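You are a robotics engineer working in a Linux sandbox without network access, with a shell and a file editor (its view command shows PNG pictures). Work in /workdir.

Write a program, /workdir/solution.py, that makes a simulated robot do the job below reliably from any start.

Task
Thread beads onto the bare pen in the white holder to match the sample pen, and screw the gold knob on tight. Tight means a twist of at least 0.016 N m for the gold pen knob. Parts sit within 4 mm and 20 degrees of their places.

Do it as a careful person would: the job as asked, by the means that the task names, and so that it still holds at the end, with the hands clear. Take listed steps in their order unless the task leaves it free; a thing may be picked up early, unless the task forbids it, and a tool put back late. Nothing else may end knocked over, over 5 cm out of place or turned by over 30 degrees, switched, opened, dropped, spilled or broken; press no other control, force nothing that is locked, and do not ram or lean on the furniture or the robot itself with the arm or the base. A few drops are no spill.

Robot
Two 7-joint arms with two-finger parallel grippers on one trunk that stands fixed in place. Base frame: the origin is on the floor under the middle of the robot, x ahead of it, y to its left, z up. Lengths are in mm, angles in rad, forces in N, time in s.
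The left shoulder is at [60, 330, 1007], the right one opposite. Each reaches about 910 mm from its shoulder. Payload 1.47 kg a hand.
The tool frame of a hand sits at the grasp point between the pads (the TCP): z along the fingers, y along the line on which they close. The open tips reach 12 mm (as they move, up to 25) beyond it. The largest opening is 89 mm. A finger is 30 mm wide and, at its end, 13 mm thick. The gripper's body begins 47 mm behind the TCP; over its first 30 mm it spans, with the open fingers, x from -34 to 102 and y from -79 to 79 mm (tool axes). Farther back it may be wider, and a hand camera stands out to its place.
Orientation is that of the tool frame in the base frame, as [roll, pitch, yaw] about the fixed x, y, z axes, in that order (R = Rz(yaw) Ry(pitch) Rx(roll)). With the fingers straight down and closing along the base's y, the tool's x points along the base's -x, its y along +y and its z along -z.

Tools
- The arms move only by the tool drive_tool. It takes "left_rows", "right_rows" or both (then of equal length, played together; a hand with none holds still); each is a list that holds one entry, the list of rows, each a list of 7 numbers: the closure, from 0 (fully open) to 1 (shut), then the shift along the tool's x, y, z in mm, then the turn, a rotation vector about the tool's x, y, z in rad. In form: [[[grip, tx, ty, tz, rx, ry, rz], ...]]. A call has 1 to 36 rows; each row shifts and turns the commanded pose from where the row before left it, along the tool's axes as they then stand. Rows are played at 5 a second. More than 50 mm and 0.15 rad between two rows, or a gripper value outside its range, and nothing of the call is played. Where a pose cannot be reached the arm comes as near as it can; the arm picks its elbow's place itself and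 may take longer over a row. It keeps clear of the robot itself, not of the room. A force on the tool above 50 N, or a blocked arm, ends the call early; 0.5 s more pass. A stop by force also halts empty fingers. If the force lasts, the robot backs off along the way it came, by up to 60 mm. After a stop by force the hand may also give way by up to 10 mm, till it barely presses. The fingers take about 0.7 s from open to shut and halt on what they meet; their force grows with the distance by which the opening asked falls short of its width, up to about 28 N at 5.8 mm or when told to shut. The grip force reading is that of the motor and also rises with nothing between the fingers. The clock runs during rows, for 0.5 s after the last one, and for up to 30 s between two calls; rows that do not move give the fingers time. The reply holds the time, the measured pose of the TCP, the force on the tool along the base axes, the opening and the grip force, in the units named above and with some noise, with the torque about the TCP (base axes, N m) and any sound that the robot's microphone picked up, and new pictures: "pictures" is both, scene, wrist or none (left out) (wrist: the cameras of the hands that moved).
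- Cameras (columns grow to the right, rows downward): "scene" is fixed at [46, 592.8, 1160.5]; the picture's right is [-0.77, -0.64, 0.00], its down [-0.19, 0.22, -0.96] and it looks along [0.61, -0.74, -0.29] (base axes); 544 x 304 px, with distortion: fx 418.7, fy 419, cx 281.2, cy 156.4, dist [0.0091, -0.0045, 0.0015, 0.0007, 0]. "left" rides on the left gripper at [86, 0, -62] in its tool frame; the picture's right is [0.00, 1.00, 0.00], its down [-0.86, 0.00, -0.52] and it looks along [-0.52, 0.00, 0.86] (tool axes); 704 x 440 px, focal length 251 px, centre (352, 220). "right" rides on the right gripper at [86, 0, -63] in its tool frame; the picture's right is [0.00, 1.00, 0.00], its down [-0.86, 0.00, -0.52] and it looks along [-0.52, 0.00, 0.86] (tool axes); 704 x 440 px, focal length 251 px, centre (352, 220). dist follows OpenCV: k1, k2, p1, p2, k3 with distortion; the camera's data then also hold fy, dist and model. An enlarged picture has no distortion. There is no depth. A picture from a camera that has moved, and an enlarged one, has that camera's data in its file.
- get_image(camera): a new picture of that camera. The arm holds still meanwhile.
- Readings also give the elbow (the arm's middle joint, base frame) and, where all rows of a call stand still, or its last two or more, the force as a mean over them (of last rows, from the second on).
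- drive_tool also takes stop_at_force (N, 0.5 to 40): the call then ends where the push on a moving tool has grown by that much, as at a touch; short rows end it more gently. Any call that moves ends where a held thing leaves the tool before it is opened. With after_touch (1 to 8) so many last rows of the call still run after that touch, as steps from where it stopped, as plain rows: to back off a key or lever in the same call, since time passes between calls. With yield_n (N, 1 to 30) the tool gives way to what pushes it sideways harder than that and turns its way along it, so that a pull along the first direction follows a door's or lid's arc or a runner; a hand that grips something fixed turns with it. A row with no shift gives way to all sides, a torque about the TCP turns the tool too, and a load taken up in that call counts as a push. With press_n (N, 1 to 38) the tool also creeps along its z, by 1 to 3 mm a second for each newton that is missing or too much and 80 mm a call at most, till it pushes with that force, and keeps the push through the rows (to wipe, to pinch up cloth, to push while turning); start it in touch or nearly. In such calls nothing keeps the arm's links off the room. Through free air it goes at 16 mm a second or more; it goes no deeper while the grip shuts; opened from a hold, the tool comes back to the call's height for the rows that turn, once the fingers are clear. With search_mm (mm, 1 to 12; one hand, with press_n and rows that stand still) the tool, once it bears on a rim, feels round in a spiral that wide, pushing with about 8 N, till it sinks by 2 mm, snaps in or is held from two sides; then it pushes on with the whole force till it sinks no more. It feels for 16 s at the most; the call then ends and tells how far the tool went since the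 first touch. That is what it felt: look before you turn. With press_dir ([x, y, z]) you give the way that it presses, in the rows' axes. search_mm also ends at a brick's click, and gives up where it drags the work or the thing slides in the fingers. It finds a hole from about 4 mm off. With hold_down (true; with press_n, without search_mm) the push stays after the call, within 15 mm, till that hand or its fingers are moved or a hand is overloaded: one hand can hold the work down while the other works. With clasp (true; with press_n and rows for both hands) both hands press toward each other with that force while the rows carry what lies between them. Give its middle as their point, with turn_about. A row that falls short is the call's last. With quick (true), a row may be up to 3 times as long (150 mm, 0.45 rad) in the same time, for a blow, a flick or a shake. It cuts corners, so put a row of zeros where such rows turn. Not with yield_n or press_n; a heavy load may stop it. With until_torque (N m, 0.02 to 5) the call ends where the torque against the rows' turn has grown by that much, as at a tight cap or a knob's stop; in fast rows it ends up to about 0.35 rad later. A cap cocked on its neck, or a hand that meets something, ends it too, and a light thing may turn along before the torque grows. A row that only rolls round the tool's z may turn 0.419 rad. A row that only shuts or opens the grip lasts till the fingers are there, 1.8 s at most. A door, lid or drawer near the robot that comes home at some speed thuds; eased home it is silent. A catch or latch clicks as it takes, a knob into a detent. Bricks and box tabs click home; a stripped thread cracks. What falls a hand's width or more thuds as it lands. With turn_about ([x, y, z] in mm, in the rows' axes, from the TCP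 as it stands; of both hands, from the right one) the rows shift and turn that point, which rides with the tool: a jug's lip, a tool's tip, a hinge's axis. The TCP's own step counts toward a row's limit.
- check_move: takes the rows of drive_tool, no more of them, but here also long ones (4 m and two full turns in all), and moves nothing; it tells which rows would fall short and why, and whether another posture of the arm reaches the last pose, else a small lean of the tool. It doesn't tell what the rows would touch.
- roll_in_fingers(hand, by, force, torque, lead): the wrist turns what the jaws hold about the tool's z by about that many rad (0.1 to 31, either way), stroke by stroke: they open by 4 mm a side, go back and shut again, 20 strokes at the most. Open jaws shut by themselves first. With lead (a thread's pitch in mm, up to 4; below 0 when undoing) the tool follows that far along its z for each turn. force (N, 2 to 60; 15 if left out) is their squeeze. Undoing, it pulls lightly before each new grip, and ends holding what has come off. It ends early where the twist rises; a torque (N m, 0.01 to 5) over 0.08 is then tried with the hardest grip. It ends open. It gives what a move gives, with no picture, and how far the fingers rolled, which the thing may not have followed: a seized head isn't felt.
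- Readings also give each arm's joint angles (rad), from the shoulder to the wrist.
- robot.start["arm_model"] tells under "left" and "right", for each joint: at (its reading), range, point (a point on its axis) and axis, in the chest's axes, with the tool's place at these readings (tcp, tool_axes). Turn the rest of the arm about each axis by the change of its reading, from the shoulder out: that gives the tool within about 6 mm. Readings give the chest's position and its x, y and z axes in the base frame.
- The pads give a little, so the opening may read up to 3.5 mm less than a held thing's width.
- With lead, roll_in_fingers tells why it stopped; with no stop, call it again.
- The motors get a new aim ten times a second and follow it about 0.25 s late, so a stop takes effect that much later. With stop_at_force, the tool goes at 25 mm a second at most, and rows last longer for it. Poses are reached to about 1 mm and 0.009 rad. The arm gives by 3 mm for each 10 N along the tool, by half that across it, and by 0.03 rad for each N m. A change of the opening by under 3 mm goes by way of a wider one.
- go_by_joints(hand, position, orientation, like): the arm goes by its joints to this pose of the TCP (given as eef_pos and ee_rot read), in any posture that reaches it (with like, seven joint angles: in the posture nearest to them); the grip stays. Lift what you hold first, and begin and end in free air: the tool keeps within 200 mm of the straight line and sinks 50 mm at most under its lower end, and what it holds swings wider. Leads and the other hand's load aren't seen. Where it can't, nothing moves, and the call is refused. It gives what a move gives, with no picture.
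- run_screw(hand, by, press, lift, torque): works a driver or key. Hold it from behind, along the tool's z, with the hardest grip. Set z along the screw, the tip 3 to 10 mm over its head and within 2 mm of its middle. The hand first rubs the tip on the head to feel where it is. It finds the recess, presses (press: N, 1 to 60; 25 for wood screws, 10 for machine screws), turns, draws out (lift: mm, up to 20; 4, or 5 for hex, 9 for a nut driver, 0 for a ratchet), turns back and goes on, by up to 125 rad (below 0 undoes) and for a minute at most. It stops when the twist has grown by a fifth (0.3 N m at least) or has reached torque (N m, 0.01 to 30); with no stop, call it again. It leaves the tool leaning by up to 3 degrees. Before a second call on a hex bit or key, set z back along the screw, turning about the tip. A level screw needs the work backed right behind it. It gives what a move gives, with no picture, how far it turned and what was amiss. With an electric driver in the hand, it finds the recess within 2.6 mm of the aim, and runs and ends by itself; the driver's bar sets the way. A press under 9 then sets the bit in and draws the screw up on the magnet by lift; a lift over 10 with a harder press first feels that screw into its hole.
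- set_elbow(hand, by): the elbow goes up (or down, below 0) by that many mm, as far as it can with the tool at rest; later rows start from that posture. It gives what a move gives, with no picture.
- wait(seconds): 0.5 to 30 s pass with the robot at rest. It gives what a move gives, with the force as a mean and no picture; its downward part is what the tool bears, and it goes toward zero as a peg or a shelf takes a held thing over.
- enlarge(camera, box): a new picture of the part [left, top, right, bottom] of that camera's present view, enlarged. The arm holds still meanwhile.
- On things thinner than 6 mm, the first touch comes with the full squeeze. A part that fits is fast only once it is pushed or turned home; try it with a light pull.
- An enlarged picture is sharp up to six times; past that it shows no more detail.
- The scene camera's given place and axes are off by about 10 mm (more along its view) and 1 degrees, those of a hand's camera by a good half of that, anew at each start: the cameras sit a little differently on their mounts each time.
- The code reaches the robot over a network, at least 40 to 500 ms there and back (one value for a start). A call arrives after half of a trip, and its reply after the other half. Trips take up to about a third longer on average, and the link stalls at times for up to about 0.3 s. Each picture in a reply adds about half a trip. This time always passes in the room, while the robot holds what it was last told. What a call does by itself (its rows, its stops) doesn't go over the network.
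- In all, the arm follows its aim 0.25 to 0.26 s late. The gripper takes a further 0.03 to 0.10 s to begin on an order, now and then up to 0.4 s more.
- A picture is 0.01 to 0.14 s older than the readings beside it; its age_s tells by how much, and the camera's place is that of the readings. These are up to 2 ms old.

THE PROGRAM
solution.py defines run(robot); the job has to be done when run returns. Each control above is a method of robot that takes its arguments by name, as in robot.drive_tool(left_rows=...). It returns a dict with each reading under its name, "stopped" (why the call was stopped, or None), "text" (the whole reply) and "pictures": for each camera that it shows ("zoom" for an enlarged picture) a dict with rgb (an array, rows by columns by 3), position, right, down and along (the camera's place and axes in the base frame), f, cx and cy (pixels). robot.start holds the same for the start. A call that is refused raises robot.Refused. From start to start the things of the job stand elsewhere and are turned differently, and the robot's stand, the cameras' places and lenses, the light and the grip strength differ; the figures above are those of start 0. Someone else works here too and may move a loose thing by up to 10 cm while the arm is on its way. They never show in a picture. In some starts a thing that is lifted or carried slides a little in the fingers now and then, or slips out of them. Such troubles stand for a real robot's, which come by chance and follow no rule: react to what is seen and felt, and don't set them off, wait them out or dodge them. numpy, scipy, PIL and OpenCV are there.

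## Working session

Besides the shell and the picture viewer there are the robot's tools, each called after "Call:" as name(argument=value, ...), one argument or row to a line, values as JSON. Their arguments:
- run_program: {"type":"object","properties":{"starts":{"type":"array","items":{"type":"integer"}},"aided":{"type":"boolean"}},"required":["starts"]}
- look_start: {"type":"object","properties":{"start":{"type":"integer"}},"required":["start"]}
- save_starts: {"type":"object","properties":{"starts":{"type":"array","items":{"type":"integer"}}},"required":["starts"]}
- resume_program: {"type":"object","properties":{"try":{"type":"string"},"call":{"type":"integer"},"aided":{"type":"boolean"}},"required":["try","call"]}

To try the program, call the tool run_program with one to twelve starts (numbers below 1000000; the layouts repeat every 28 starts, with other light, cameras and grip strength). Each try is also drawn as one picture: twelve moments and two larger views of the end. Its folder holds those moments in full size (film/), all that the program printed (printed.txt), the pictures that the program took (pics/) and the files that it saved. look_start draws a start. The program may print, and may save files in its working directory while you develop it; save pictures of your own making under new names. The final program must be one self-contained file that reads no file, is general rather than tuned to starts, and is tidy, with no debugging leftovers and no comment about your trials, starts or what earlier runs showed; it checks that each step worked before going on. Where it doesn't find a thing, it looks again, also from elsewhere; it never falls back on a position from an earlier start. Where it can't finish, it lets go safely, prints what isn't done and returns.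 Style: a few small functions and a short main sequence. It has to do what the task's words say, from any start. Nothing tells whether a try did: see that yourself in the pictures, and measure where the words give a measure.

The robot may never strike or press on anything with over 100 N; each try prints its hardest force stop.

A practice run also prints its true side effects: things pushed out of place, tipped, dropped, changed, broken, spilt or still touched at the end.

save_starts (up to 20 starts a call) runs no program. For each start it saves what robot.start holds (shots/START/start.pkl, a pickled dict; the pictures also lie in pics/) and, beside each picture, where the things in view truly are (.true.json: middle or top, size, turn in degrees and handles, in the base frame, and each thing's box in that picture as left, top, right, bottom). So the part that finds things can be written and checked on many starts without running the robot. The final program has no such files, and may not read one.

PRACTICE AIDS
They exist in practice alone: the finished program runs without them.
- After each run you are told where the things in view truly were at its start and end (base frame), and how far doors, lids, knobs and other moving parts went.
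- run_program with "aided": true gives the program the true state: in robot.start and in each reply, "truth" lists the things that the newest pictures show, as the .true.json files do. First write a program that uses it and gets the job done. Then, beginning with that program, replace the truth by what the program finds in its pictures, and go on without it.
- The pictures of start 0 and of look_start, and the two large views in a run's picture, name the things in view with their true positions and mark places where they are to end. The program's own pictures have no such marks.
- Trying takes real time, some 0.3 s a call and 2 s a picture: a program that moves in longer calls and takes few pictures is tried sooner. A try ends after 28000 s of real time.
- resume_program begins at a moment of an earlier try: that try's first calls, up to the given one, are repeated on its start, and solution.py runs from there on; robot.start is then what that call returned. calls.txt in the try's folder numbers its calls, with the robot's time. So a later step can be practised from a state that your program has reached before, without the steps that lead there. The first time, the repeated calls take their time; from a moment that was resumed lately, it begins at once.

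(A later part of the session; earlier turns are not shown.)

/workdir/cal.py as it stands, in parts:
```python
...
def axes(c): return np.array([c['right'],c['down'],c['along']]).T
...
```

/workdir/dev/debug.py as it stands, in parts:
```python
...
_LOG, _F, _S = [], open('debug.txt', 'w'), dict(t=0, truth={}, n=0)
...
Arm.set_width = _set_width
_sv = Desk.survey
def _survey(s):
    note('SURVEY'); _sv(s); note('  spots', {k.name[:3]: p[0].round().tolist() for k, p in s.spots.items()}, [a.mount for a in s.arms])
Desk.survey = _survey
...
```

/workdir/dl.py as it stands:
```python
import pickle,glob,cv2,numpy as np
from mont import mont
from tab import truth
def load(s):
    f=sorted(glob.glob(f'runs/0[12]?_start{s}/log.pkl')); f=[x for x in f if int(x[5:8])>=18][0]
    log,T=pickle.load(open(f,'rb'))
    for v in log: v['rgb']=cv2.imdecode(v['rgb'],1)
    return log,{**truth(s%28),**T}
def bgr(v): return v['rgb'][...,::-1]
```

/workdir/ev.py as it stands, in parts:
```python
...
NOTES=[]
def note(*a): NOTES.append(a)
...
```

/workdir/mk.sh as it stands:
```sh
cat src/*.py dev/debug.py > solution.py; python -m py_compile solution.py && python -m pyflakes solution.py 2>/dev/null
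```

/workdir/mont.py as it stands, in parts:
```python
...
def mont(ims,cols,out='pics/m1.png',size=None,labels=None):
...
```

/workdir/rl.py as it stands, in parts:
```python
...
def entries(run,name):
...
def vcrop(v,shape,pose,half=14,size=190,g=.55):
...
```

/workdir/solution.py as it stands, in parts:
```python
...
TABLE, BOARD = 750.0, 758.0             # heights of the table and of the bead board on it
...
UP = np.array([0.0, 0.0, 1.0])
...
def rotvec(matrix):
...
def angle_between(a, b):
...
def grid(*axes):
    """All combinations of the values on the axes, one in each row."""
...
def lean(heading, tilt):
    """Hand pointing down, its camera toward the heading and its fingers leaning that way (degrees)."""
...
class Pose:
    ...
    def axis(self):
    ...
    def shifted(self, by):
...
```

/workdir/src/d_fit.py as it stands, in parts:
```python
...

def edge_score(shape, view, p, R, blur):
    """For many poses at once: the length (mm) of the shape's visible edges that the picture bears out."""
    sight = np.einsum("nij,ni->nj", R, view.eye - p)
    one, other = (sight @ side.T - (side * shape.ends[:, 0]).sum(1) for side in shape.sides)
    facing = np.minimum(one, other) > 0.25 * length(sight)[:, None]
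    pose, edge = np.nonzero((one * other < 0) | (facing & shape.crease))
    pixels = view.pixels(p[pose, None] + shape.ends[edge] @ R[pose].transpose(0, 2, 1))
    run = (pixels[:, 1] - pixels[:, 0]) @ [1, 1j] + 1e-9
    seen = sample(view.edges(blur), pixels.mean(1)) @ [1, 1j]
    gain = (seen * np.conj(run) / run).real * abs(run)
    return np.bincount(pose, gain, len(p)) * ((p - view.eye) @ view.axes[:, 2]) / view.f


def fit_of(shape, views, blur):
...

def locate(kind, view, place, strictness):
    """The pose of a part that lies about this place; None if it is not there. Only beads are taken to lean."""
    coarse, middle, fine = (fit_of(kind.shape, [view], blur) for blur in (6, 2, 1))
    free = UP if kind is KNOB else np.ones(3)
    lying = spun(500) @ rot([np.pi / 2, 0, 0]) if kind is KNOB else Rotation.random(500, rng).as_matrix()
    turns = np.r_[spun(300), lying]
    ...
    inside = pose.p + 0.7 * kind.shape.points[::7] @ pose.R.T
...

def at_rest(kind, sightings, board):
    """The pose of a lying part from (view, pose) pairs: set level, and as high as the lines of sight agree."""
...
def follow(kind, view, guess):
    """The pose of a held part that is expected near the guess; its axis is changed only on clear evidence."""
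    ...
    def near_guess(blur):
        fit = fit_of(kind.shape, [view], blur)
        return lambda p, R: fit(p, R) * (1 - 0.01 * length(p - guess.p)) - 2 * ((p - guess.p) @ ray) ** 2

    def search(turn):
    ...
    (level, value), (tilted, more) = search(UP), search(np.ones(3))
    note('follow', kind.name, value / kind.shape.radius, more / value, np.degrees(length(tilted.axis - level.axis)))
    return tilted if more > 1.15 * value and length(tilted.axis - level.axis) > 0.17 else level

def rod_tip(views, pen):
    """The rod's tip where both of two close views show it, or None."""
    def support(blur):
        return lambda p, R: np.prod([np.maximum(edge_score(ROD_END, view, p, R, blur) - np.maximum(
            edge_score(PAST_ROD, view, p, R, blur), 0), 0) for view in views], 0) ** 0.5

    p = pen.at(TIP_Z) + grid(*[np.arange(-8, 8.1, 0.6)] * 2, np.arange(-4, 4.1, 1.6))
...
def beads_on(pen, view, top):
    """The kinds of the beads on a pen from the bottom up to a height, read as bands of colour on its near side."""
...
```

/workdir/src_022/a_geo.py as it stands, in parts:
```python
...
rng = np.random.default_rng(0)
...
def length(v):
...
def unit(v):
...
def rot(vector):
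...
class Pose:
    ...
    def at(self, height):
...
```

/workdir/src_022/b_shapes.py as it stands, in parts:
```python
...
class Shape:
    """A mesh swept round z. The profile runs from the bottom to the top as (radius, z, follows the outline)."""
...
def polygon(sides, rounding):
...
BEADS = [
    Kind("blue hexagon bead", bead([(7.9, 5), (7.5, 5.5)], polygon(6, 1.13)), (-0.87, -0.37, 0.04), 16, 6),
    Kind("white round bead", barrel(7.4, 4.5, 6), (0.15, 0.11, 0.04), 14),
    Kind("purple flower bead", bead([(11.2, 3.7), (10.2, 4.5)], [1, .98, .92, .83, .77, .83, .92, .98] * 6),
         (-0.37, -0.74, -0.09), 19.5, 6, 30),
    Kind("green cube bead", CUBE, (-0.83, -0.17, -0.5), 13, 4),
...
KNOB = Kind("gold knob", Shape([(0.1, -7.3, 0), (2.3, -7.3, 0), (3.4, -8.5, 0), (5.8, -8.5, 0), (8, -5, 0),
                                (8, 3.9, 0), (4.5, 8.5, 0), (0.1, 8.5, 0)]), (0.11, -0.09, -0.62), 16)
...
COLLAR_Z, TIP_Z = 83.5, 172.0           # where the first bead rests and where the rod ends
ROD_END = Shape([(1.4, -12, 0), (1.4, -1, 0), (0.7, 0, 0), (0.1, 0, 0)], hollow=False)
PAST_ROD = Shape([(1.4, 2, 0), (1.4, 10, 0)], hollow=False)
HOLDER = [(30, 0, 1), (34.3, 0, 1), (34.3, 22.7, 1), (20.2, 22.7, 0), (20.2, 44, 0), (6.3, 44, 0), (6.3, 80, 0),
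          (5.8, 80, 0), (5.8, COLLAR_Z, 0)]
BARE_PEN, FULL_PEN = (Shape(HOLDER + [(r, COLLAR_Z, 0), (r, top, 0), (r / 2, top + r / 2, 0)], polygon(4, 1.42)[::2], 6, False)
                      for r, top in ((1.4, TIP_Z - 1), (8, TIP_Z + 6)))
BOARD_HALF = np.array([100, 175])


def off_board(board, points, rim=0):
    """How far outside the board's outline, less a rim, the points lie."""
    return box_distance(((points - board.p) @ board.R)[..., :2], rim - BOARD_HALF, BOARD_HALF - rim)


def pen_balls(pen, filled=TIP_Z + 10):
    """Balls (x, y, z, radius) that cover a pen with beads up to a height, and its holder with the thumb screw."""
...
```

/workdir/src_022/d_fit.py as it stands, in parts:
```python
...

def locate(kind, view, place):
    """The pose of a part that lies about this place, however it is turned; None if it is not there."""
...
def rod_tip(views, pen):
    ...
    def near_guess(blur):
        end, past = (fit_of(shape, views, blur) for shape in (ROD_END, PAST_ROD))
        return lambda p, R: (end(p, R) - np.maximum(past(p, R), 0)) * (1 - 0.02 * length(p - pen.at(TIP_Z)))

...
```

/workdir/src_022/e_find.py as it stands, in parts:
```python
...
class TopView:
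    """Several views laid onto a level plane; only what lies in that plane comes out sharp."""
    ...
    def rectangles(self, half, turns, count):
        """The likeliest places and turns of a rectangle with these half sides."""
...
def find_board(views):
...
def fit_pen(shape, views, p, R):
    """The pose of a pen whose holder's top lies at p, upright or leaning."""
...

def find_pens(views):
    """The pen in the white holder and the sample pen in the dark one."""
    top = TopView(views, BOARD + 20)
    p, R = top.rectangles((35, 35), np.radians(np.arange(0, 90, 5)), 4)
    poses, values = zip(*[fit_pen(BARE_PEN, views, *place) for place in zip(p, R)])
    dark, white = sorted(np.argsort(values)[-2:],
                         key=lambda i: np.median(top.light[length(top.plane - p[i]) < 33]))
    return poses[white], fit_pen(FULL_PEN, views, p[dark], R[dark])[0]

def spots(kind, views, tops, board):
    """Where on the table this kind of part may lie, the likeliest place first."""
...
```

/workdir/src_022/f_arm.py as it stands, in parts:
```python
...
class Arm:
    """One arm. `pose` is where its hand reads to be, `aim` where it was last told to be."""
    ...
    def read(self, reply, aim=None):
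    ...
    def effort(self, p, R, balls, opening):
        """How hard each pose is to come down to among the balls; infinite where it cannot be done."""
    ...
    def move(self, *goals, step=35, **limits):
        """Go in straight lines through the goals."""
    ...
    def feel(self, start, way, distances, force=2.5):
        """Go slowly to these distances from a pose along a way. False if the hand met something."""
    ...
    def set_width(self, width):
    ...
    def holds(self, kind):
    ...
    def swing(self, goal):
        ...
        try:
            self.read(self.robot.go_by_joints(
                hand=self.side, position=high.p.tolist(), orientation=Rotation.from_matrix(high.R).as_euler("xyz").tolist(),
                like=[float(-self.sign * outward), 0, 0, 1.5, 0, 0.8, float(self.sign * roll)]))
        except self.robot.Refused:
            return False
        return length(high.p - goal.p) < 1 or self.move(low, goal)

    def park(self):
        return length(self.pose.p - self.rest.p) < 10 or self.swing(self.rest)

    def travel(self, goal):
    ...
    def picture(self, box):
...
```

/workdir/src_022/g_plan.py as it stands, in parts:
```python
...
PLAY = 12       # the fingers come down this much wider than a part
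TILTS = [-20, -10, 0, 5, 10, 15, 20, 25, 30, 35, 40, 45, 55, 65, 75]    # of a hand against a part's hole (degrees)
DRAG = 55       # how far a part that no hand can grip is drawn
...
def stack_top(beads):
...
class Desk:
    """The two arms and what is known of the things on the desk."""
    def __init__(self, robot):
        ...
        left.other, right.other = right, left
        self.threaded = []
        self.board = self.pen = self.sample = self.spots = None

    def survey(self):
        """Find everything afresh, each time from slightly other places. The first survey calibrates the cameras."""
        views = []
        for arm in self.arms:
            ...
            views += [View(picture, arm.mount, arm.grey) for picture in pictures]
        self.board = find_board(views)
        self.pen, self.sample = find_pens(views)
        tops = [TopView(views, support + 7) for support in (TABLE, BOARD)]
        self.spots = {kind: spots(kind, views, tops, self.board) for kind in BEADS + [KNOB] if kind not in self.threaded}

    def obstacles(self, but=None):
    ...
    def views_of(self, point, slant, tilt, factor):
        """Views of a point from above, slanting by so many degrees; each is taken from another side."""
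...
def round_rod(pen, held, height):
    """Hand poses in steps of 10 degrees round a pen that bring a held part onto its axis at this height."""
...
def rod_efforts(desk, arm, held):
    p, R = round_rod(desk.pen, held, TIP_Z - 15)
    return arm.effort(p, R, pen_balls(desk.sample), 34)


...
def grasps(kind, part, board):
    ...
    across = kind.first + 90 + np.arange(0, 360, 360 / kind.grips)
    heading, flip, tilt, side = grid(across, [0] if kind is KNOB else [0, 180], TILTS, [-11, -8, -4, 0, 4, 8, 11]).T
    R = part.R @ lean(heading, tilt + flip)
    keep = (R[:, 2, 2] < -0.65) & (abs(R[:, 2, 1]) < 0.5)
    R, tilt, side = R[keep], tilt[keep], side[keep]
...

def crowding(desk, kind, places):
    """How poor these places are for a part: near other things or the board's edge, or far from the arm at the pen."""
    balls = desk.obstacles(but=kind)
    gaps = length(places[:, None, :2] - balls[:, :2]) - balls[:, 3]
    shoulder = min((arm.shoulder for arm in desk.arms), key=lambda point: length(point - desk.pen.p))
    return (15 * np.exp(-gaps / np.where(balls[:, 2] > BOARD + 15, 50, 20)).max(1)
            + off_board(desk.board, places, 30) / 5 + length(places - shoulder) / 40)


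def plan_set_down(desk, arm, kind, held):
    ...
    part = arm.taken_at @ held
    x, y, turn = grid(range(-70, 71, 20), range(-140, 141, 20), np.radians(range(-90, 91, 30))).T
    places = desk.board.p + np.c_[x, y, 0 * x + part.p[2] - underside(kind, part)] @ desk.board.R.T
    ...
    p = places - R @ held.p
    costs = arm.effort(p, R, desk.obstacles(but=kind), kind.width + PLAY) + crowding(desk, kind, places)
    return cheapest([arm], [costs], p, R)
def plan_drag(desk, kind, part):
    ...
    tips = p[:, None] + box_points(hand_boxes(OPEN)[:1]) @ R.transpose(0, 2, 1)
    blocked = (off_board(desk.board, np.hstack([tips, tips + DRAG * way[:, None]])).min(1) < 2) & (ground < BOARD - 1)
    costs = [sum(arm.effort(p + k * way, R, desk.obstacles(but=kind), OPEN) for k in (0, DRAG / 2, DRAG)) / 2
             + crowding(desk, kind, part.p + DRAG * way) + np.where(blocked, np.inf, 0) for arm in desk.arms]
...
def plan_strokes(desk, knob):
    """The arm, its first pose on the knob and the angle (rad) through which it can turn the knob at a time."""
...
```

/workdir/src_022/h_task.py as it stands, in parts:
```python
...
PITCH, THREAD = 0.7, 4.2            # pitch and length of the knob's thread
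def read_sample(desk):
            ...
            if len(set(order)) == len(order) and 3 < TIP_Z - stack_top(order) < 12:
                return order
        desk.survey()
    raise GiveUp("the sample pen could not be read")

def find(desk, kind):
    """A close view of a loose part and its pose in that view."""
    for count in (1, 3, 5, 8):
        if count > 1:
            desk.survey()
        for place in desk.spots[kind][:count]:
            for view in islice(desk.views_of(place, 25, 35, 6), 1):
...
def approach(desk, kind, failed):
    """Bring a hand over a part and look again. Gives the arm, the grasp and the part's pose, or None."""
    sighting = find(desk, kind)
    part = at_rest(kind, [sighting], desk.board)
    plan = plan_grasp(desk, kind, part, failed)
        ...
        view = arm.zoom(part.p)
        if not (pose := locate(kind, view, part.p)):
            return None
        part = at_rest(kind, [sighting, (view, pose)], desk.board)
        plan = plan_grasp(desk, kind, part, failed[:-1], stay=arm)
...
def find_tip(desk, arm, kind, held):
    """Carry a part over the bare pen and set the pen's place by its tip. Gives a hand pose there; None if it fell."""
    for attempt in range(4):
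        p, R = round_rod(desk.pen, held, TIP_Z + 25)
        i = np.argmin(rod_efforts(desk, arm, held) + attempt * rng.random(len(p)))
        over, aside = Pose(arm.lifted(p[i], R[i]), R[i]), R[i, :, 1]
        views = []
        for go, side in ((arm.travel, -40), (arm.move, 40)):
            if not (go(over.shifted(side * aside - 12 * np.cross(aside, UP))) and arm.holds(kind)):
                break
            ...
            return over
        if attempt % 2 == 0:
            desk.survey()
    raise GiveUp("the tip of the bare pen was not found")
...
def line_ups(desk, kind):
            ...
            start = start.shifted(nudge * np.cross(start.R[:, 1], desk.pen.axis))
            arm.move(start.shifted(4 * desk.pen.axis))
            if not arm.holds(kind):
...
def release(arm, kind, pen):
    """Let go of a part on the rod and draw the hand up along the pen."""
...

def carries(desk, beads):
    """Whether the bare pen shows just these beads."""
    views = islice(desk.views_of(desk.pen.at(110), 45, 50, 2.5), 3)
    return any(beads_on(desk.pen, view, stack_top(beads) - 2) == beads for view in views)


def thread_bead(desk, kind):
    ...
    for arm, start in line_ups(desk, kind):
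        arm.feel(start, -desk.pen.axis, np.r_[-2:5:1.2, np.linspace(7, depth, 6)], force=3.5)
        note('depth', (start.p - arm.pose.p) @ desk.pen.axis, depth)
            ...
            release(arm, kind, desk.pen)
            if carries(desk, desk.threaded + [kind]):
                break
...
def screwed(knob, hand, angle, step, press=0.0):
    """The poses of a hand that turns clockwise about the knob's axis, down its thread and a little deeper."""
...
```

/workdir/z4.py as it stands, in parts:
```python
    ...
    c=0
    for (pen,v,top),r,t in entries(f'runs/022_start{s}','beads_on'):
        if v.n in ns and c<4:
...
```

```bash
cd /workdir; cat > z13.py <<'E'
from rl import *
ims=[];L=[]
for s,ns in ((22,[202]),(4,[265,136]),(6,[225,71]),(27,[230]),(14,[228])):
    for (vs,pen),r,t in entries(f'runs/022_start{s}','rod_tip'):
        if vs[1].n in ns:
            tip=rod_tip(vs,pen); P=Pose(tip if tip is not None else r,pen.R)
            for v in vs:
                ims.append(vcrop(v,ROD_END,P,12,200,.7)); L.append(f'{s}:{v.n} {v.f/length(v.eye-P.p):.0f}')
            print(s,vs[1].n,[ (edge_score(ROD_END,v,q[None],pen.R[None],1.2).round(1),edge_score(PAST_ROD,v,q[None],pen.R[None],1.2).round(1)) for q in (P.p,r) for v in vs])
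mont(ims,7,labels=L)
E
python z13.py
```

```text
22 202 [(array([5.1]), array([-0.4])), (array([5.1]), array([0.4])), (array([5.8]), array([2.1])), (array([5.8]), array([-0.9]))]
4 136 [(array([6.2]), array([-0.1])), (array([7.4]), array([-0.])), (array([7.9]), array([-0.])), (array([5.3]), array([-1.]))]
4 265 [(array([4.7]), array([0.2])), (array([5.1]), array([-0.])), (array([7.8]), array([0.])), (array([2.1]), array([0.]))]
6 71 [(array([3.7]), array([-0.1])), (array([6.9]), array([0.2])), (array([4.2]), array([-0.6])), (array([8.2]), array([0.8]))]
6 225 [(array([4.2]), array([-0.2])), (array([1.]), array([-0.4])), (array([4.2]), array([-0.2])), (array([1.]), array([-0.4]))]
27 230 [(array([3.8]), array([-1.7])), (array([5.2]), array([-0.5])), (array([3.8]), array([-1.7])), (array([5.2]), array([-0.5]))]
14 228 [(array([7.5]), array([-0.1])), (array([3.5]), array([-1.1])), (array([7.5]), array([-0.1])), (array([3.5]), array([-1.2]))]
```

View /workdir/pics/m1.png

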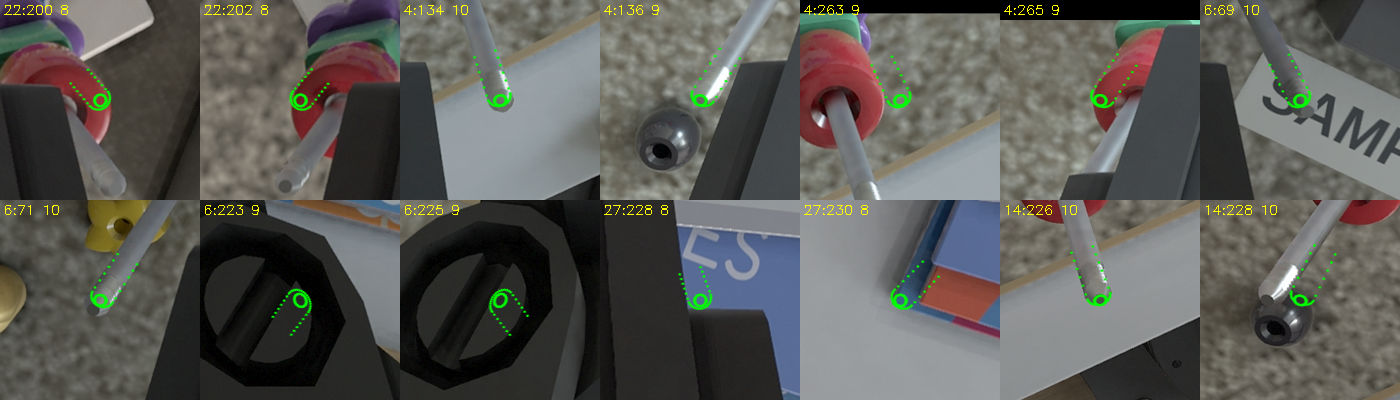

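```bash
cd /workdir; cat > z14.py <<'E'
from rl import *
ims=[];L=[];I2=[]
for s,ns in ((10,[67,78,130]),(4,[240]),(21,[193,82]),(7,[44])):
    for (k,v,g),r,t in entries(f'runs/022_start{s}','follow'):
        if v.n in ns:
            P=follow(k,v,g); print(s,v.n,NOTES[-1],g.axis,P.axis,P.p-g.p,t['tilt'],t['yaw'],np.degrees(np.arctan2(g.R[1,0],g.R[0,0])))
            ims.append(vcrop(v,k.shape,g,15,200)); I2.append(vcrop(v,k.shape,P,15,200)); L.append(f'{s}:{v.n}')
mont(ims+I2,len(ims),labels=L+L)
E
python z14.py
```

```text
10 67 ('follow', 'blue hexagon bead', np.float64(7.016557280399729), np.float64(1.0966085522362987), np.float64(25.14351278016413)) [ 0.25 -0.01  0.97] [ 0.25 -0.01  0.97] [-0.1   1.03 -1.16] 14 63.0 1.994891468450017
10 78 ('follow', 'blue hexagon bead', np.float64(5.931478234348115), np.float64(1.2333816584985602), np.float64(24.31376120141378)) [ 0.24 -0.01  0.97] [ 0.57 -0.21  0.79] [-1.39  1.11 -0.  ] 14 63.0 1.8465007508562943
10 130 ('follow', 'blue hexagon bead', np.float64(7.246021561438973), np.float64(1.061036066797446), np.float64(2.9097190102414405)) [ 0.19 -0.    0.98] [ 0.19 -0.    0.98] [ 0.05  0.74 -1.07] 169 123.0 -57.46882718677785
4 240 ('follow', 'red barrel bead', np.float64(6.23708747472441), np.float64(0.9944296630907731), np.float64(1.3894248902437565)) [-0.   -0.01  1.  ] [ 0.   -0.01  1.  ] [ 0.85  0.02 -0.36] 1 32.0 -98.7752315773889
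21 82 ('follow', 'blue hexagon bead', np.float64(9.196698182537194), np.float64(1.0047163115183615), np.float64(2.0156998135727773)) [0.02 0.   1.  ] [0.02 0.   1.  ] [-0.76  0.1  -0.15] 1 58.0 -1.9805109982142277
21 193 ('follow', 'green cube bead', np.float64(6.328056787500866), np.float64(1.0084686433950203), np.float64(4.679729995506643)) [ 0.02 -0.    1.  ] [ 0.02 -0.    1.  ] [ 0.45  0.91 -0.03] 1 68.0 158.06343463349995
7 44 ('follow', 'blue hexagon bead', np.float64(3.64558307862197), np.float64(1.1215117969931123), np.float64(19.994437264283974)) [-0.01 -0.    1.  ] [-0.01 -0.01  1.  ] [ 1.46 -0.53 -1.21] 0 56.0 -63.11889374795856
```

View /workdir/pics/m1.png

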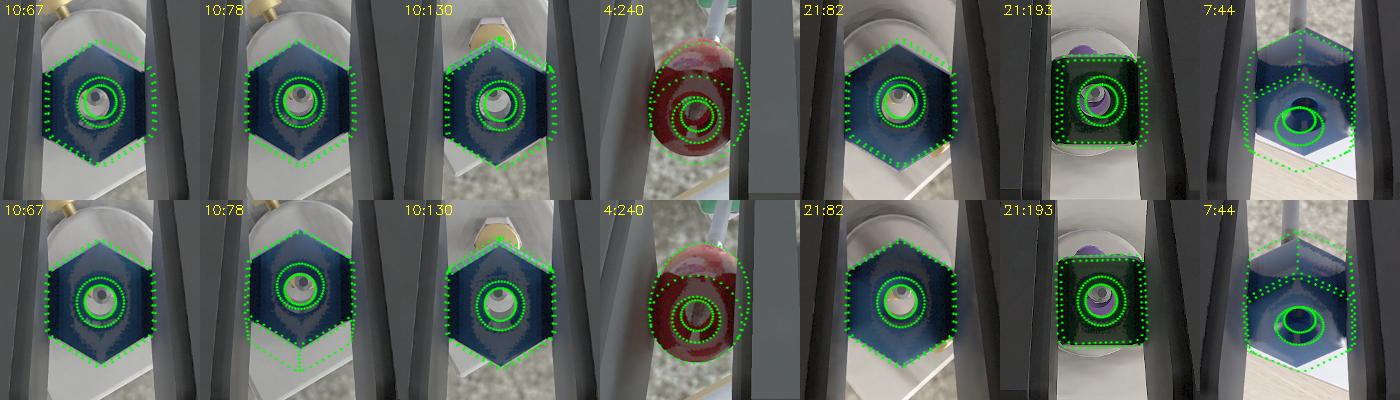

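```bash
cd /workdir; for s in 0 4 6 7 10 14 15 20 21 22 24 27; do echo -n "$s: "; grep "follow ->" runs/022_start$s/debug.txt | awk '{printf "%s ", $NF}'; echo -n " | "; grep "\] held" runs/022_start$s/debug.txt | python -c "
import sys,re,numpy as np
o=[]
for l in sys.stdin:
    a=[np.array([float(x) for x in g.split()]) for g in re.findall(r'\[([-\d. ]+)\]',l.split('held')[1])]
    o.append('%.1f'%np.linalg.norm(a[2]-a[0]))
print(' '.join(o))"; done
python - <<'E'
s=open('/workdir/src/d_fit.py').read()
s=s.replace('''def edge_score(shape, view, p, R, blur):
    """For many poses at once: the length (mm) of the shape's visible edges that the picture bears out."""''','''def edge_score(shape, view, p, R, blur, toll=0.0):
    """For many poses at once: the length (mm) of the shape's visible edges that the picture bears out, less a toll on all."""''')
s=s.replace("gain = (seen * np.conj(run) / run).real * abs(run)","gain = ((seen * np.conj(run) / run).real - toll) * abs(run)")
s=s.replace('''        fit = fit_of(kind.shape, [view], blur)
        return lambda p, R: fit(p, R) * (1 - 0.01 * length(p - guess.p)) - 2 * ((p - guess.p) @ ray) ** 2
''','''        return lambda p, R: (edge_score(kind.shape, view, p, R, blur, TOLL / blur ** 0.5)
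                             - 0.5 * length(p - guess.p) - 2 * ((p - guess.p) @ ray) ** 2)
''')
s=s.replace("note('follow', kind.name, value / kind.shape.radius, more / value,","note('follow', kind.name, value, more - value,")
s=s.replace("more > 1.15 * value and","more > value + 8 and")
s=s.replace('''(1 - 0.02 * length(p - pen.at(TIP_Z)))''','XX')
s=s.replace('''        return lambda p, R: np.prod([np.maximum(edge_score(ROD_END, view, p, R, blur) - np.maximum(
            edge_score(PAST_ROD, view, p, R, blur), 0), 0) for view in views], 0) ** 0.5
''','''        def score(p, R):
            end, past = (np.array([edge_score(shape, view, p, R, blur) for view in views]) for shape in (ROD_END, PAST_ROD))
            return np.sqrt(np.maximum(end - np.maximum(past, 0), 0).prod(0)) * (1 - 0.04 * length(p - pen.at(TIP_Z)))
        return score
''')
open('/workdir/src/d_fit.py','w').write(s)
E
cat > z15.py <<'E'
from rl import *
import ev
for toll in map(float,sys.argv[1:]):
    ev.TOLL=toll; A=[];B=[];sh=[]
    for run in sorted(glob.glob('runs/022_*')):
        if run[14:] in('7','24'): continue
        for (k,v,g),r,t in list(entries(run,'follow'))[::2]:
            P=follow(k,v,g); A.append((round(NOTES[-1][3]),round(NOTES[-1][4]),k.name[:3],run[14:],v.n)); sh.append(length(P.p-r.p))
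            side=unit(v.axes[:,0]); P=follow(k,v,Pose(g.p+[1,1,-1],rot(side*rng.choice([-.35,.35]))@g.R))
            B.append((round(NOTES[-1][3]),round(np.degrees(length(P.axis-g.axis))),k.name[:3]))
    print(toll,'false gain',sorted([a for a in A if a[1]>10])[-5:],'shift',np.percentile(sh,[50,90,100]))
    print('   recover',sorted(B))
E
python z15.py 0.2 > /tmp/a.txt & python z15.py 0.4 > /tmp/b.txt; wait; cat /tmp/a.txt /tmp/b.txt | tr -d "' "
```

```text
0: 1 1 1 0 0 2 0  | 1.2 0.6 2.3 1.6 1.1 2.3 1.8
4: 0 0 1 2 1 1 0 0 1  | 0.9 1.0 0.2 0.8 1.1 1.0 1.8 1.2 1.1
6: 0 3 0 0 0 1 0 0 0  | 2.0 0.3 1.8 2.1 0.8 1.0 1.2 1.3 2.0
7: 0 0 1 1 1 0 1 2 2  | 1.9 0.3 1.2 2.3 0.5 0.2 0.7 0.6 1.4
10: 14 14 169 10 13 11 11 11 12 11  | 1.9 2.1 1.4 1.5 0.7 1.1 1.4 0.9 1.0 1.3
14: 0 2 2 0 0 4 5 5 174 174  | 0.7 0.4 0.7 0.8 0.8 1.7 2.2 2.0 1.3 1.0
15: 1  | 1.3
20: 0 0  | 0.4 0.7
21: 1 179 1 1 2 2 1 1  | 0.7 1.0 0.8 1.0 0.4 2.6 1.3 1.1
22: 0 2 0 0 0 0 0 2  | 0.8 1.2 0.8 1.0 1.2 0.8 0.7 1.6
24: 0 1 1  | 1.1 1.2 1.5
27: 11 11 11 11 23  | 1.1 0.4 0.7 0.6 2.2
0.2falsegain[(8,17,blu,0,45),(9,18,blu,4,46),(10,16,blu,6,45),(10,20,blu,10,67),(12,11,red,0,191)]shift[0.150.671.7]
recover[(3,20,blu),(5,20,blu),(6,20,red),(8,20,blu),(8,20,red),(10,0,gol),(12,0,red),(12,3,gre),(12,9,red),(13,4,blu),(15,6,red),(15,30,blu),(16,3,red),(16,4,blu),(17,4,pur),(17,20,blu),(18,1,pin),(18,1,pin),(18,3,pur),(19,1,pin),(19,1,pin),(20,1,blu),(20,1,gol),(20,1,pin),(21,4,blu),(21,5,pur),(22,2,red),(22,2,whi),(23,5,blu),(23,14,blu),(26,1,pin),(32,2,yel),(34,2,yel),(34,4,pur),(34,5,pur),(36,2,pur),(39,5,pur)]
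0.4falsegain[(1,46,pin,0,251),(8,17,blu,0,45),(9,20,blu,4,46),(10,11,red,0,191),(11,14,blu,6,45)]shift[0.190.91.72]
recover[(1,20,gol),(3,20,blu),(5,20,blu),(5,20,blu),(8,9,red),(9,1,red),(11,7,blu),(12,3,gre),(12,9,red),(13,0,red),(13,32,yel),(14,1,pin),(14,3,red),(14,30,blu),(15,4,blu),(15,4,pur),(15,7,red),(16,20,blu),(17,1,pin),(18,1,pin),(18,1,pin),(19,3,pur),(20,1,blu),(20,1,gol),(20,1,pin),(22,2,whi),(22,8,pur),(22,14,blu),(23,2,red),(23,4,blu),(23,5,blu),(25,1,pin),(32,3,yel),(32,4,pur),(33,5,pur),(37,6,pur),(40,3,pur)]
```

```bash
cd /workdir; python - <<'E'
def edit(f,*pairs):
    s=open(f).read()
    for a,b in pairs:
        assert s.count(a)==1,(f,a,s.count(a)); s=s.replace(a,b)
    open(f,'w').write(s)
edit('src/d_fit.py',('TOLL / blur ** 0.5','0.25 / blur ** 0.5'),('more > value + 8 and','more > value + 15 and'))
edit('src/b_shapes.py',('''BARE_PEN, FULL_PEN = (Shape(HOLDER + [(r, COLLAR_Z, 0), (r, top, 0), (r / 2, top + r / 2, 0)], polygon(4, 1.42)[::2], 6, False)
                      for r, top in ((1.4, TIP_Z - 1), (8, TIP_Z + 6)))
BOARD_HALF = np.array([100, 175])
''','''BOARD_HALF = np.array([100, 175])


def pen_shape(filled):
    """A pen in its holder with beads up to a height."""
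    beads = [(8, COLLAR_Z, 0), (8, filled, 0)] if filled > COLLAR_Z else []
    rod = [(1.4, filled, 0), (1.4, TIP_Z - 1, 0), (0.7, TIP_Z, 0)] if filled < TIP_Z else [(4, filled + 4, 0)]
    return Shape(HOLDER + beads + rod, polygon(4, 1.42)[::2], 6, False)
'''))
edit('src/e_find.py',('''def find_pens(views):
    """The pen in the white holder and the sample pen in the dark one."""
    top = TopView(views, BOARD + 20)
    p, R = top.rectangles((35, 35), np.radians(np.arange(0, 90, 5)), 4)
    poses, values = zip(*[fit_pen(BARE_PEN, views, *place) for place in zip(p, R)])
''','''def find_pens(views, filled, known):
    """The pen in the white holder and the sample pen in the dark one; not far from where they were last known."""
    top = TopView(views, BOARD + 20)
    p, R = top.rectangles((35, 35), np.radians(np.arange(0, 90, 5)), 8 if known else 4)
    if known:
        old = np.array([pen.at(22) for pen in known])
        moved = abs(length(p[:, None] - old).min(1) - 85) < 45
        p, R = np.r_[old, p[moved]], np.r_[[pen.R for pen in known], R[moved]]
    poses, values = zip(*[fit_pen(pen_shape(filled), views, *place) for place in zip(p, R)])
'''),('fit_pen(FULL_PEN,','fit_pen(pen_shape(TIP_Z + 6),'),
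('np.median(top.light[length(top.plane - p[i]) < 33])','np.median(top.light[length((top.plane - p[i])[..., :2]) < 33])'))
edit('src/f_arm.py',('''        try:
            self.read(self.robot.go_by_joints(
                hand=self.side, position=high.p.tolist(), orientation=Rotation.from_matrix(high.R).as_euler("xyz").tolist(),
                like=[float(-self.sign * outward), 0, 0, 1.5, 0, 0.8, float(self.sign * roll)]))
        except self.robot.Refused:
            return False
        return length(high.p - goal.p) < 1 or self.move(low, goal)
''','''        try:
            self.robot.go_by_joints(
                hand=self.side, position=high.p.tolist(), orientation=Rotation.from_matrix(high.R).as_euler("xyz").tolist(),
                like=[float(-self.sign * outward), 0, 0, 1.5, 0, 0.8, float(self.sign * roll)])
        except self.robot.Refused:
            return False
        self.read(self.robot.wait(seconds=0.5), high)
        return length(high.p - goal.p) < 1 or self.move(low, goal)
'''))
edit('src/g_plan.py',
('''TILTS = [-20, -10, 0, 5, 10, 15, 20, 25, 30, 35, 40, 45, 55, 65, 75]    # of a hand against a part's hole (degrees)''',
 '''TILTS = [-90, -20, -10, 0, 5, 10, 15, 20, 25, 30, 35, 40, 45, 55, 65, 75, 90]   # of a hand against a hole (degrees)
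SIDES = [-11, -8, -4, 0, 4, 8, 11]                                              # of a part from the pads' middle'''),
('''        self.board = self.pen = self.sample = self.spots = None

    def survey(self):
        """Find everything afresh, each time from slightly other places. The first survey calibrates the cameras."""
''','''        self.board = self.pen = self.sample = self.spots = None

    def overviews(self):
        """Views of the whole table, each time from slightly other places. The first ones calibrate the cameras."""
'''),
('''        self.board = find_board(views)
        self.pen, self.sample = find_pens(views)
        tops = [TopView(views, support + 7) for support in (TABLE, BOARD)]
        self.spots = {kind: spots(kind, views, tops, self.board) for kind in BEADS + [KNOB] if kind not in self.threaded}
''','''        return views

    def survey(self, kinds=(), pens=False):
        """Look for these kinds of parts afresh, and for the board and the pens if asked."""
        views = self.overviews()
        if pens:
            self.board = find_board(views)
            self.pen, self.sample = find_pens(views, stack_top(self.threaded), self.pen and (self.pen, self.sample))
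        tops = [TopView(views, support + 7) for support in (TABLE, BOARD) if kinds]
        self.spots.update({kind: spots(kind, views, tops, self.board) for kind in kinds})
'''),
('''        self.threaded = []
        self.board = self.pen = self.sample = self.spots = None''','''        self.threaded, self.spots = [], {}
        self.board = self.pen = self.sample = None'''),
('''    p, R = round_rod(desk.pen, held, TIP_Z - 15)
    return arm.effort(p, R, pen_balls(desk.sample), 34)
''','''    """How hard it is to thread a held part from each side. The camera has to see it from above."""
    p, R = round_rod(desk.pen, held, TIP_Z - 15)
    in_sight = held.axis[2] < -0.15 and held.axis[0] > -0.45
    return arm.effort(p, R, pen_balls(desk.sample), 34) + (0 if in_sight else np.inf)
'''),
('''    heading, flip, tilt, side = grid(across, [0] if kind is KNOB else [0, 180], TILTS, [-11, -8, -4, 0, 4, 8, 11]).T
    R = part.R @ lean(heading, tilt + flip)
''','''    heading, flip, tilt, side = grid(across, [0] if kind is KNOB else [0, 180], TILTS, SIDES).T
    R = part.R @ lean(heading, tilt + flip)
    if kind is KNOB and abs(part.axis[2]) < 0.3:    # a lying knob may be taken by its ends
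        turn, slope, offset = grid([-90, 90], range(0, 46, 15), SIDES).T
        R = np.r_[R, lean(np.angle(part.axis @ [1, 1j, 0], deg=True) + turn, slope)]
        tilt, side = np.r_[tilt, 0 * turn + 90], np.r_[side, offset]
'''),
('''def crowding(desk, kind, places):
    """How poor these places are for a part: near other things or the board's edge, or far from the arm at the pen."""
    balls = desk.obstacles(but=kind)
    gaps = length(places[:, None, :2] - balls[:, :2]) - balls[:, 3]
    shoulder = min((arm.shoulder for arm in desk.arms), key=lambda point: length(point - desk.pen.p))
    return (15 * np.exp(-gaps / np.where(balls[:, 2] > BOARD + 15, 50, 20)).max(1)
            + off_board(desk.board, places, 30) / 5 + length(places - shoulder) / 40)
''','''def crowding(desk, kind, places, axes=UP):
    """How poor these places are for a part: near things or the board's edge, or far or facing away from the arm."""
    balls = desk.obstacles(but=kind)
    gaps = length(places[:, None, :2] - balls[:, :2]) - balls[:, 3]
    from_edge = abs((abs((places - desk.board.p) @ desk.board.R)[:, :2] - BOARD_HALF).max(1))
    home = min((arm.shoulder for arm in desk.arms), key=lambda point: length(point - desk.pen.p)) - places
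    return (15 * np.exp(-gaps / np.where(balls[:, 2] > BOARD + 15, 50, 20)).max(1) + 10 * np.exp(-from_edge / 15)
            + length(home) / 40 - 8 * (axes * unit(home)).sum(-1))
'''),
('np.radians(range(-90, 91, 30))','np.radians(range(-150, 181, 30))'),
('kind.width + PLAY) + crowding(desk, kind, places)','kind.width + PLAY) + crowding(desk, kind, places, R @ held.axis)'),
('''    blocked = (off_board(desk.board, np.hstack([tips, tips + DRAG * way[:, None]])).min(1) < 2) & (ground < BOARD - 1)
''','''    swept = np.hstack([tips, tips + DRAG * way[:, None], part.p + (DRAG + 10) * way[:, None]])
    blocked = (off_board(desk.board, swept).min(1) < 2) & (ground < BOARD - 1)
'''))
edit('src/h_task.py',
('''                return order
        desk.survey()''','''                return order
        desk.survey(pens=True)'''),
('''    for count in (1, 3, 5, 8):
        if count > 1:
            desk.survey()
''','''    for count, strictness in ((3, 1), (5, 1), (7, 0.87), (9, 0.75)):
        if count > 3:
            desk.survey([kind])
'''),
('locate(kind, view, place):','locate(kind, view, place, strictness):'),
('''    sighting = find(desk, kind)
    part = at_rest(kind, [sighting], desk.board)''','''    sightings = [find(desk, kind)]
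    part = at_rest(kind, sightings, desk.board)'''),
('''locate(kind, view, part.p)):
            return None
        part = at_rest(kind, [sighting, (view, pose)], desk.board)''','''locate(kind, view, part.p, 0.7)):
            return None
        sightings.append((view, pose))
        part = at_rest(kind, sightings, desk.board)'''),
('''        for go, side in ((arm.travel, -40), (arm.move, 40)):
            if not (go(over.shifted(side * aside - 12 * np.cross(aside, UP))) and arm.holds(kind)):''',
'''        for go, side in ((arm.travel, -50), (arm.move, 50)):
            if not (go(over.shifted(side * aside + 35 * np.cross(aside, UP))) and arm.holds(kind)):'''),
('''        if attempt % 2 == 0:
            desk.survey()''','''        if attempt % 2:
            desk.survey(pens=True)'''),
('''    for attempt in range(4):
        p, R = round_rod(desk.pen, held, TIP_Z + 25)
        i = np.argmin(rod_efforts(desk, arm, held) + attempt * rng.random(len(p)))''','''    for attempt in range(5):
        p, R = round_rod(desk.pen, held, TIP_Z + 25)
        i = np.argmin(rod_efforts(desk, arm, held) + 2 * attempt * rng.random(len(p)))'''),
('''            arm.move(start.shifted(4 * desk.pen.axis))''','''            arm.move(start.shifted(5 * desk.pen.axis))'''),
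('''def carries(desk, beads):
    """Whether the bare pen shows just these beads."""
    views = islice(desk.views_of(desk.pen.at(110), 45, 50, 2.5), 3)
    return any(beads_on(desk.pen, view, stack_top(beads) - 2) == beads for view in views)
''','''def carries(desk, kind):
    """Whether the bare pen shows this bead on top of those threaded before."""
    views = islice(desk.views_of(desk.pen.at(110), 45, 50, 2.5), 4)
    return any(kind in beads_on(desk.pen, view, stack_top(desk.threaded + [kind]))[-2:] for view in views)
'''),
('carries(desk, desk.threaded + [kind])','carries(desk, kind)'),
('np.r_[-2:5:1.2, np.linspace(7, depth, 6)]','np.r_[-3:5:1.2, np.linspace(7, depth, 6)]'),
('''        desk.survey()
        for kind in read_sample''','''        desk.survey(BEADS + [KNOB], pens=True)
        for kind in read_sample'''))
edit('dev/debug.py',
('''def _survey(s):
    note('SURVEY'); _sv(s);''','''def _survey(s, *a, **k):
    note('SURVEY', k); _sv(s, *a, **k);'''),
('''_sv = Desk.survey''','''_pl = Arm.play
def _play(s, rows, goal, **k):
    ok = _pl(s, rows, goal, **k)
    if not ok and not _S['last']['stopped']: note('   OFF', s.side, s.pose.p - goal.p, float(angle_between(s.pose.R, goal.R)))
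    return ok
Arm.play = _play
_sv = Desk.survey'''))
E
cat > dev/exp.py <<'E'


def tighten_knob(desk, knob):
    arm, first, sweep = plan_strokes(desk, knob)
    step = 0.3 / (1 + 2.5 * length(first.axis + knob.axis))
    def truth(tag, *more):
        arm.picture([250, 120, 454, 248]); a, b = _S['truth']['bare pen stand'], _S['truth']['gold pen knob']
        note('X', tag, turned, 'pen', a['centre'], a['yaw'], a['tilt'], 'knob', b['centre'], b['yaw'], *more)
        return a['yaw']
    def felt():
        r = arm.robot.wait(seconds=1.5)
        return 'M', f"{np.array(r[arm.side + '_moment']) @ knob.axis:.3f}", np.array(r[arm.side + '_force'])
    arm.opening = KNOB.width + PLAY
    arm.travel(first.shifted(22 * knob.axis)) and arm.feel(first, knob.axis, (4, 2, 0))
    turned, loose, yaw0 = 0.0, 36.2, None
    truth('begin', *felt())
    while turned < 39.5:
        arm.set_width(KNOB.width - 5)
        hand = first.shifted(-min(PITCH * turned / (2 * np.pi), THREAD) * knob.axis)
        if turned < loose - 0.2:
            free = arm.move(*screwed(knob, hand, min(sweep, loose - turned), step, 1.2), quick=True, until_torque=0.12)
            turned += (rotvec(hand.R @ arm.pose.R.T) @ knob.axis + 0.5) % (2 * np.pi) - 0.5
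            truth('fast', np.array(_S['last'][arm.side + '_force']))
        else:
            t0 = turned
            for pose in screwed(knob, hand, sweep, 0.1, 1.2):
                free = arm.move(pose, until_torque=0.025)
                turned = t0 + (rotvec(hand.R @ arm.pose.R.T) @ knob.axis + 0.5) % (2 * np.pi) - 0.5
                yaw = truth('fine', free, *felt())
                yaw0 = yaw if yaw0 is None else yaw0
                if abs((yaw - yaw0 + 180) % 360 - 180) > 14 or turned > 39.5:
                    release(arm, KNOB, desk.pen); truth('end'); return
        angle = (rotvec(hand.R @ arm.pose.R.T) @ knob.axis + 0.5) % (2 * np.pi) - 0.5
        arm.set_width(KNOB.width + PLAY)
        arm.move(*screwed(knob, hand, angle, 1.4 * step)[::-1], quick=True)
E
echo 'cat src/*.py dev/debug.py $1 > solution.py; python -m py_compile solution.py' > mk.sh; sh mk.sh dev/exp.py; cat t14.py | head -40; cat t10.py
```

```text
from ev import *
class FakeRobot: pass
for s in range(int(sys.argv[1]),28,2):
    T=truth(s)
    for q in S:
        if q%28==s: T=load(q)[1]
    r=FakeRobot(); r.start=pickle.load(open(f'shots/{s}/start.pkl','rb')); d=Desk(r); t=time.time()
    def penpose(t,b):
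        c=np.array(t['centre']); R=rot(np.radians(t['yaw'])*UP)
        if t['tilt']>3: R=turn_onto(UP,unit(UP+np.tan(np.radians(t['tilt']))*(np.array([1,0,0]) if s==10 else np.array([0,-1,0]))))@R
        return Pose(c-R[:,2]*t['size'][2]/2,R)
    if any(n not in T or 'size' not in T[n] for n in ['cream bead board','bare pen stand','finished sample pen']): print(s,'no truth'); continue
    b=T['cream bead board']; d.board=Pose(np.r_[b['centre'][:2],BOARD],rot(np.radians(b['yaw']+90)*UP))
    d.pen,d.sample=(penpose(T[n],d.board) for n in('bare pen stand','finished sample pen'))
    d.spots={k:np.array([T[tn(k)]['centre']]) for k in BEADS+[KNOB] if tn(k) in T}
    o=[]
    for k in BEADS[:7]+[KNOB]:
        if k not in d.spots: continue
        tt=T[tn(k)]; R=rot(np.radians(tt['yaw'])*UP); c=np.array(tt['centre'])
        if tt['tilt']>3:
            e=np.eye(3); g=np.array([off_board(d.board,c+10*v)-off_board(d.board,c-10*v) for v in e]); g=unit(g)
            R=rot(np.cross(UP,g)*np.radians(tt['tilt']))@R
        sup=TABLE if tt['foot_top_z'][0]<755 else BOARD
        c[2]=sup-(k.shape.points@R[2]).min()
        P=plan_grasp(d,k,Pose(c,R),[]); n=NOTES[-2]
        if P is None:
            D=plan_drag(d,k,Pose(c,R)); o.append(f'DRAG {NOTES[-1][1]:.0f} {D and (D[0].side,D[1].axis)}'); w=D[1].R[:,1]*np.sign((D[1].p-c)@D[1].R[:,1]); plan_grasp(d,k,Pose(c+50*w,R),[]); n=NOTES[-2]
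        elif not np.isfinite(rod_efforts(d,P[0],in_hand(n[6])).min()):
            P[0].taken_at=P[1]; h=P[1].inverse()@Pose(c,R); D=plan_set_down(d,P[0],k,h); o.append(f'RELAY {NOTES[-1][1]:.0f} {(D[1]@h).p}')
        o.append(f"{k.name[:2]}{'LR'[n[2]]} c{n[4]:.0f} t{n[6]:.0f} h{n[8]:.1f}"+('*' if tt['tilt']>3 else '')); d.spots.pop(k); d.threaded.append(k)
    plan_strokes(d,Pose(d.pen.at(TIP_Z+7),d.pen.R)); n=NOTES[-1]
    print(s,d.pen.p[:2].round(),'|'.join(o),f"S{n[2][0]} c{n[1]:.0f} {np.degrees(n[3]):.0f} t{n[4]:.0f}",'%.0fs'%(time.time()-t),flush=True)
from ev import *
Q={}
ims=[]
for s in S[int(sys.argv[1])::2]:
    log,T=load(s); W=views(s,log); V=W('survey'); t=time.time()
    P=find_pens(V); Q[s]=[(p.p,p.R) for p in P]
    o=[]
    for p,n,h in zip(P,('bare pen stand','finished sample pen'),(86,None)):
        c=np.array(T[n]['centre']); h=T[n]['size'][2]/2
        o.append(f"{p.p+h*p.axis-c} tilt {np.degrees(np.arccos(p.axis[2])):.1f}/{T[n]['tilt']}")
    print(s,o,'%.1f'%(time.time()-t),flush=True)
pickle.dump(Q,open(f'cache/pens{sys.argv[1]}.pkl','wb'))
```

```bash
cd /workdir; sed -i 's/P=find_pens(V);/P=find_pens(V,COLLAR_Z,None); P2=find_pens(V,COLLAR_Z,P); print(length(P2[0].p-P[0].p).round(1),length(P2[1].p-P[1].p).round(1),end=" ");/' t10.py; (python t10.py 0 > /tmp/a.txt & python t10.py 1 > /tmp/b.txt; wait); cat /tmp/a.txt /tmp/b.txt | tr -s ' ' | cut -c1-110; (python t14.py 0 > /tmp/a.txt & python t14.py 1 > /tmp/b.txt; wait); cat /tmp/a.txt /tmp/b.txt | grep -E "DRAG|RELAY|Error|inf|^(0|24) |line" | cut -c1-260
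```

```text
0.2 0.1 0 ['[-1.56 -0.13 1.83] tilt 0.2/0', '[-1.31 0.06 2.33] tilt 0.2/0'] 16.8
0.2 0.0 6 ['[-0.54 -0.36 1.39] tilt 0.3/0', '[-0.11 0.22 1.59] tilt 0.4/0'] 14.2
0.2 0.0 15 ['[-1.24 0.67 -0.93] tilt 0.3/0', '[-1.36 0.37 0.84] tilt 0.3/0'] 15.2
0.0 0.2 33 ['[-0.77 -0.34 0.46] tilt 0.4/0', '[-0.42 0.1 0.79] tilt 0.5/0'] 17.7
0.2 0.1 49 ['[-1.91 -0.31 1.24] tilt 1.3/1', '[-1.38 -0.09 1.71] tilt 0.3/0'] 17.0
0.8 0.5 53 ['[-0.82 -0.5 -1.05] tilt 0.7/0', '[-0.38 -1.14 0.02] tilt 0.7/0'] 13.7
0.2 0.5 41 ['[-0.56 -0.49 0.41] tilt 0.4/0', '[ 0.25 -0.07 0.91] tilt 0.8/0'] 15.7
0.0 0.0 50 ['[-0.7 -0.42 0.64] tilt 0.1/0', '[-0.62 -0.07 1.77] tilt 0.3/0'] 16.0
0.6 0.4 2 ['[ 0.59 -1.3 1.31] tilt 0.7/0', '[0.02 0.08 0.52] tilt 0.5/0'] 15.2
0.3 0.2 10 ['[-0.93 0.38 -0.15] tilt 13.8/14', '[-0.8 0.37 -0.37] tilt 0.4/0'] 15.5
0.3 0.4 24 ['[-0.14 -0.83 0.76] tilt 0.1/0', '[-0.05 -0.37 -0.1 ] tilt 0.4/0'] 15.4
0.3 0.1 47 ['[-0.79 -0.75 1.38] tilt 0.4/0', '[-1.59 -0.4 2.23] tilt 0.3/0'] 17.7
0.3 0.1 55 ['[-0.29 -0.22 0.43] tilt 11.3/11', '[-0.31 -0.7 0.28] tilt 0.6/0'] 13.7
0.3 0.1 39 ['[-0.11 -0.63 -1.26] tilt 0.1/0', '[ 0.28 -0.68 -0.64] tilt 0.7/0'] 15.4
0.1 0.4 45 ['[ 0.47 0.46 -0.77] tilt 0.2/0', '[ 0.28 0.28 -0.15] tilt 0.5/0'] 15.5
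0 [665. -40.] blL c7 t20 h3.5|whR c5 t15 h4.0|puL c11 t20 h2.6|grL c6 t20 h4.0|reL c10 t40 h3.9|yeR c4 t5 h6.0*|piL c5 t15 h4.5|goL c12 t55 h4.0* Sr c16 230 t0 3s
4 [669.   4.] blL c7 t15 h3.8|whR c6 t20 h4.0|puL c10 t15 h2.9|grL c6 t20 h4.0|DRAG 32 ('left', array([ 0.38, -0.18, -0.91]))|reL c7 t35 h4.0|yeL c9 t15 h3.0|piL c5 t15 h4.5|goL c2 t20 h5.3 Sl c19 120 t25 3s
24 [701. -89.] blR c6 t15 h3.8|whR c7 t25 h3.7|puL c14 t30 h2.1|grL c7 t35 h4.0|reR c6 t30 h4.0|yeR c10 t15 h2.7|piR c4 t15 h4.5*|goR c7 t75 h5.5* Sr c19 120 t25 2s
21 [813.  21.] blL c13 t45 h2.5|whL c11 t45 h3.2*|puL c18 t45 h1.3|grL c9 t45 h3.8|reL c9 t45 h3.9|RELAY 17 [640.   75.  762.5]|yeL c22 t0 h3.9|piL c8 t45 h4.0|goL c8 t45 h4.0 Sl c31 80 t60 2s
```

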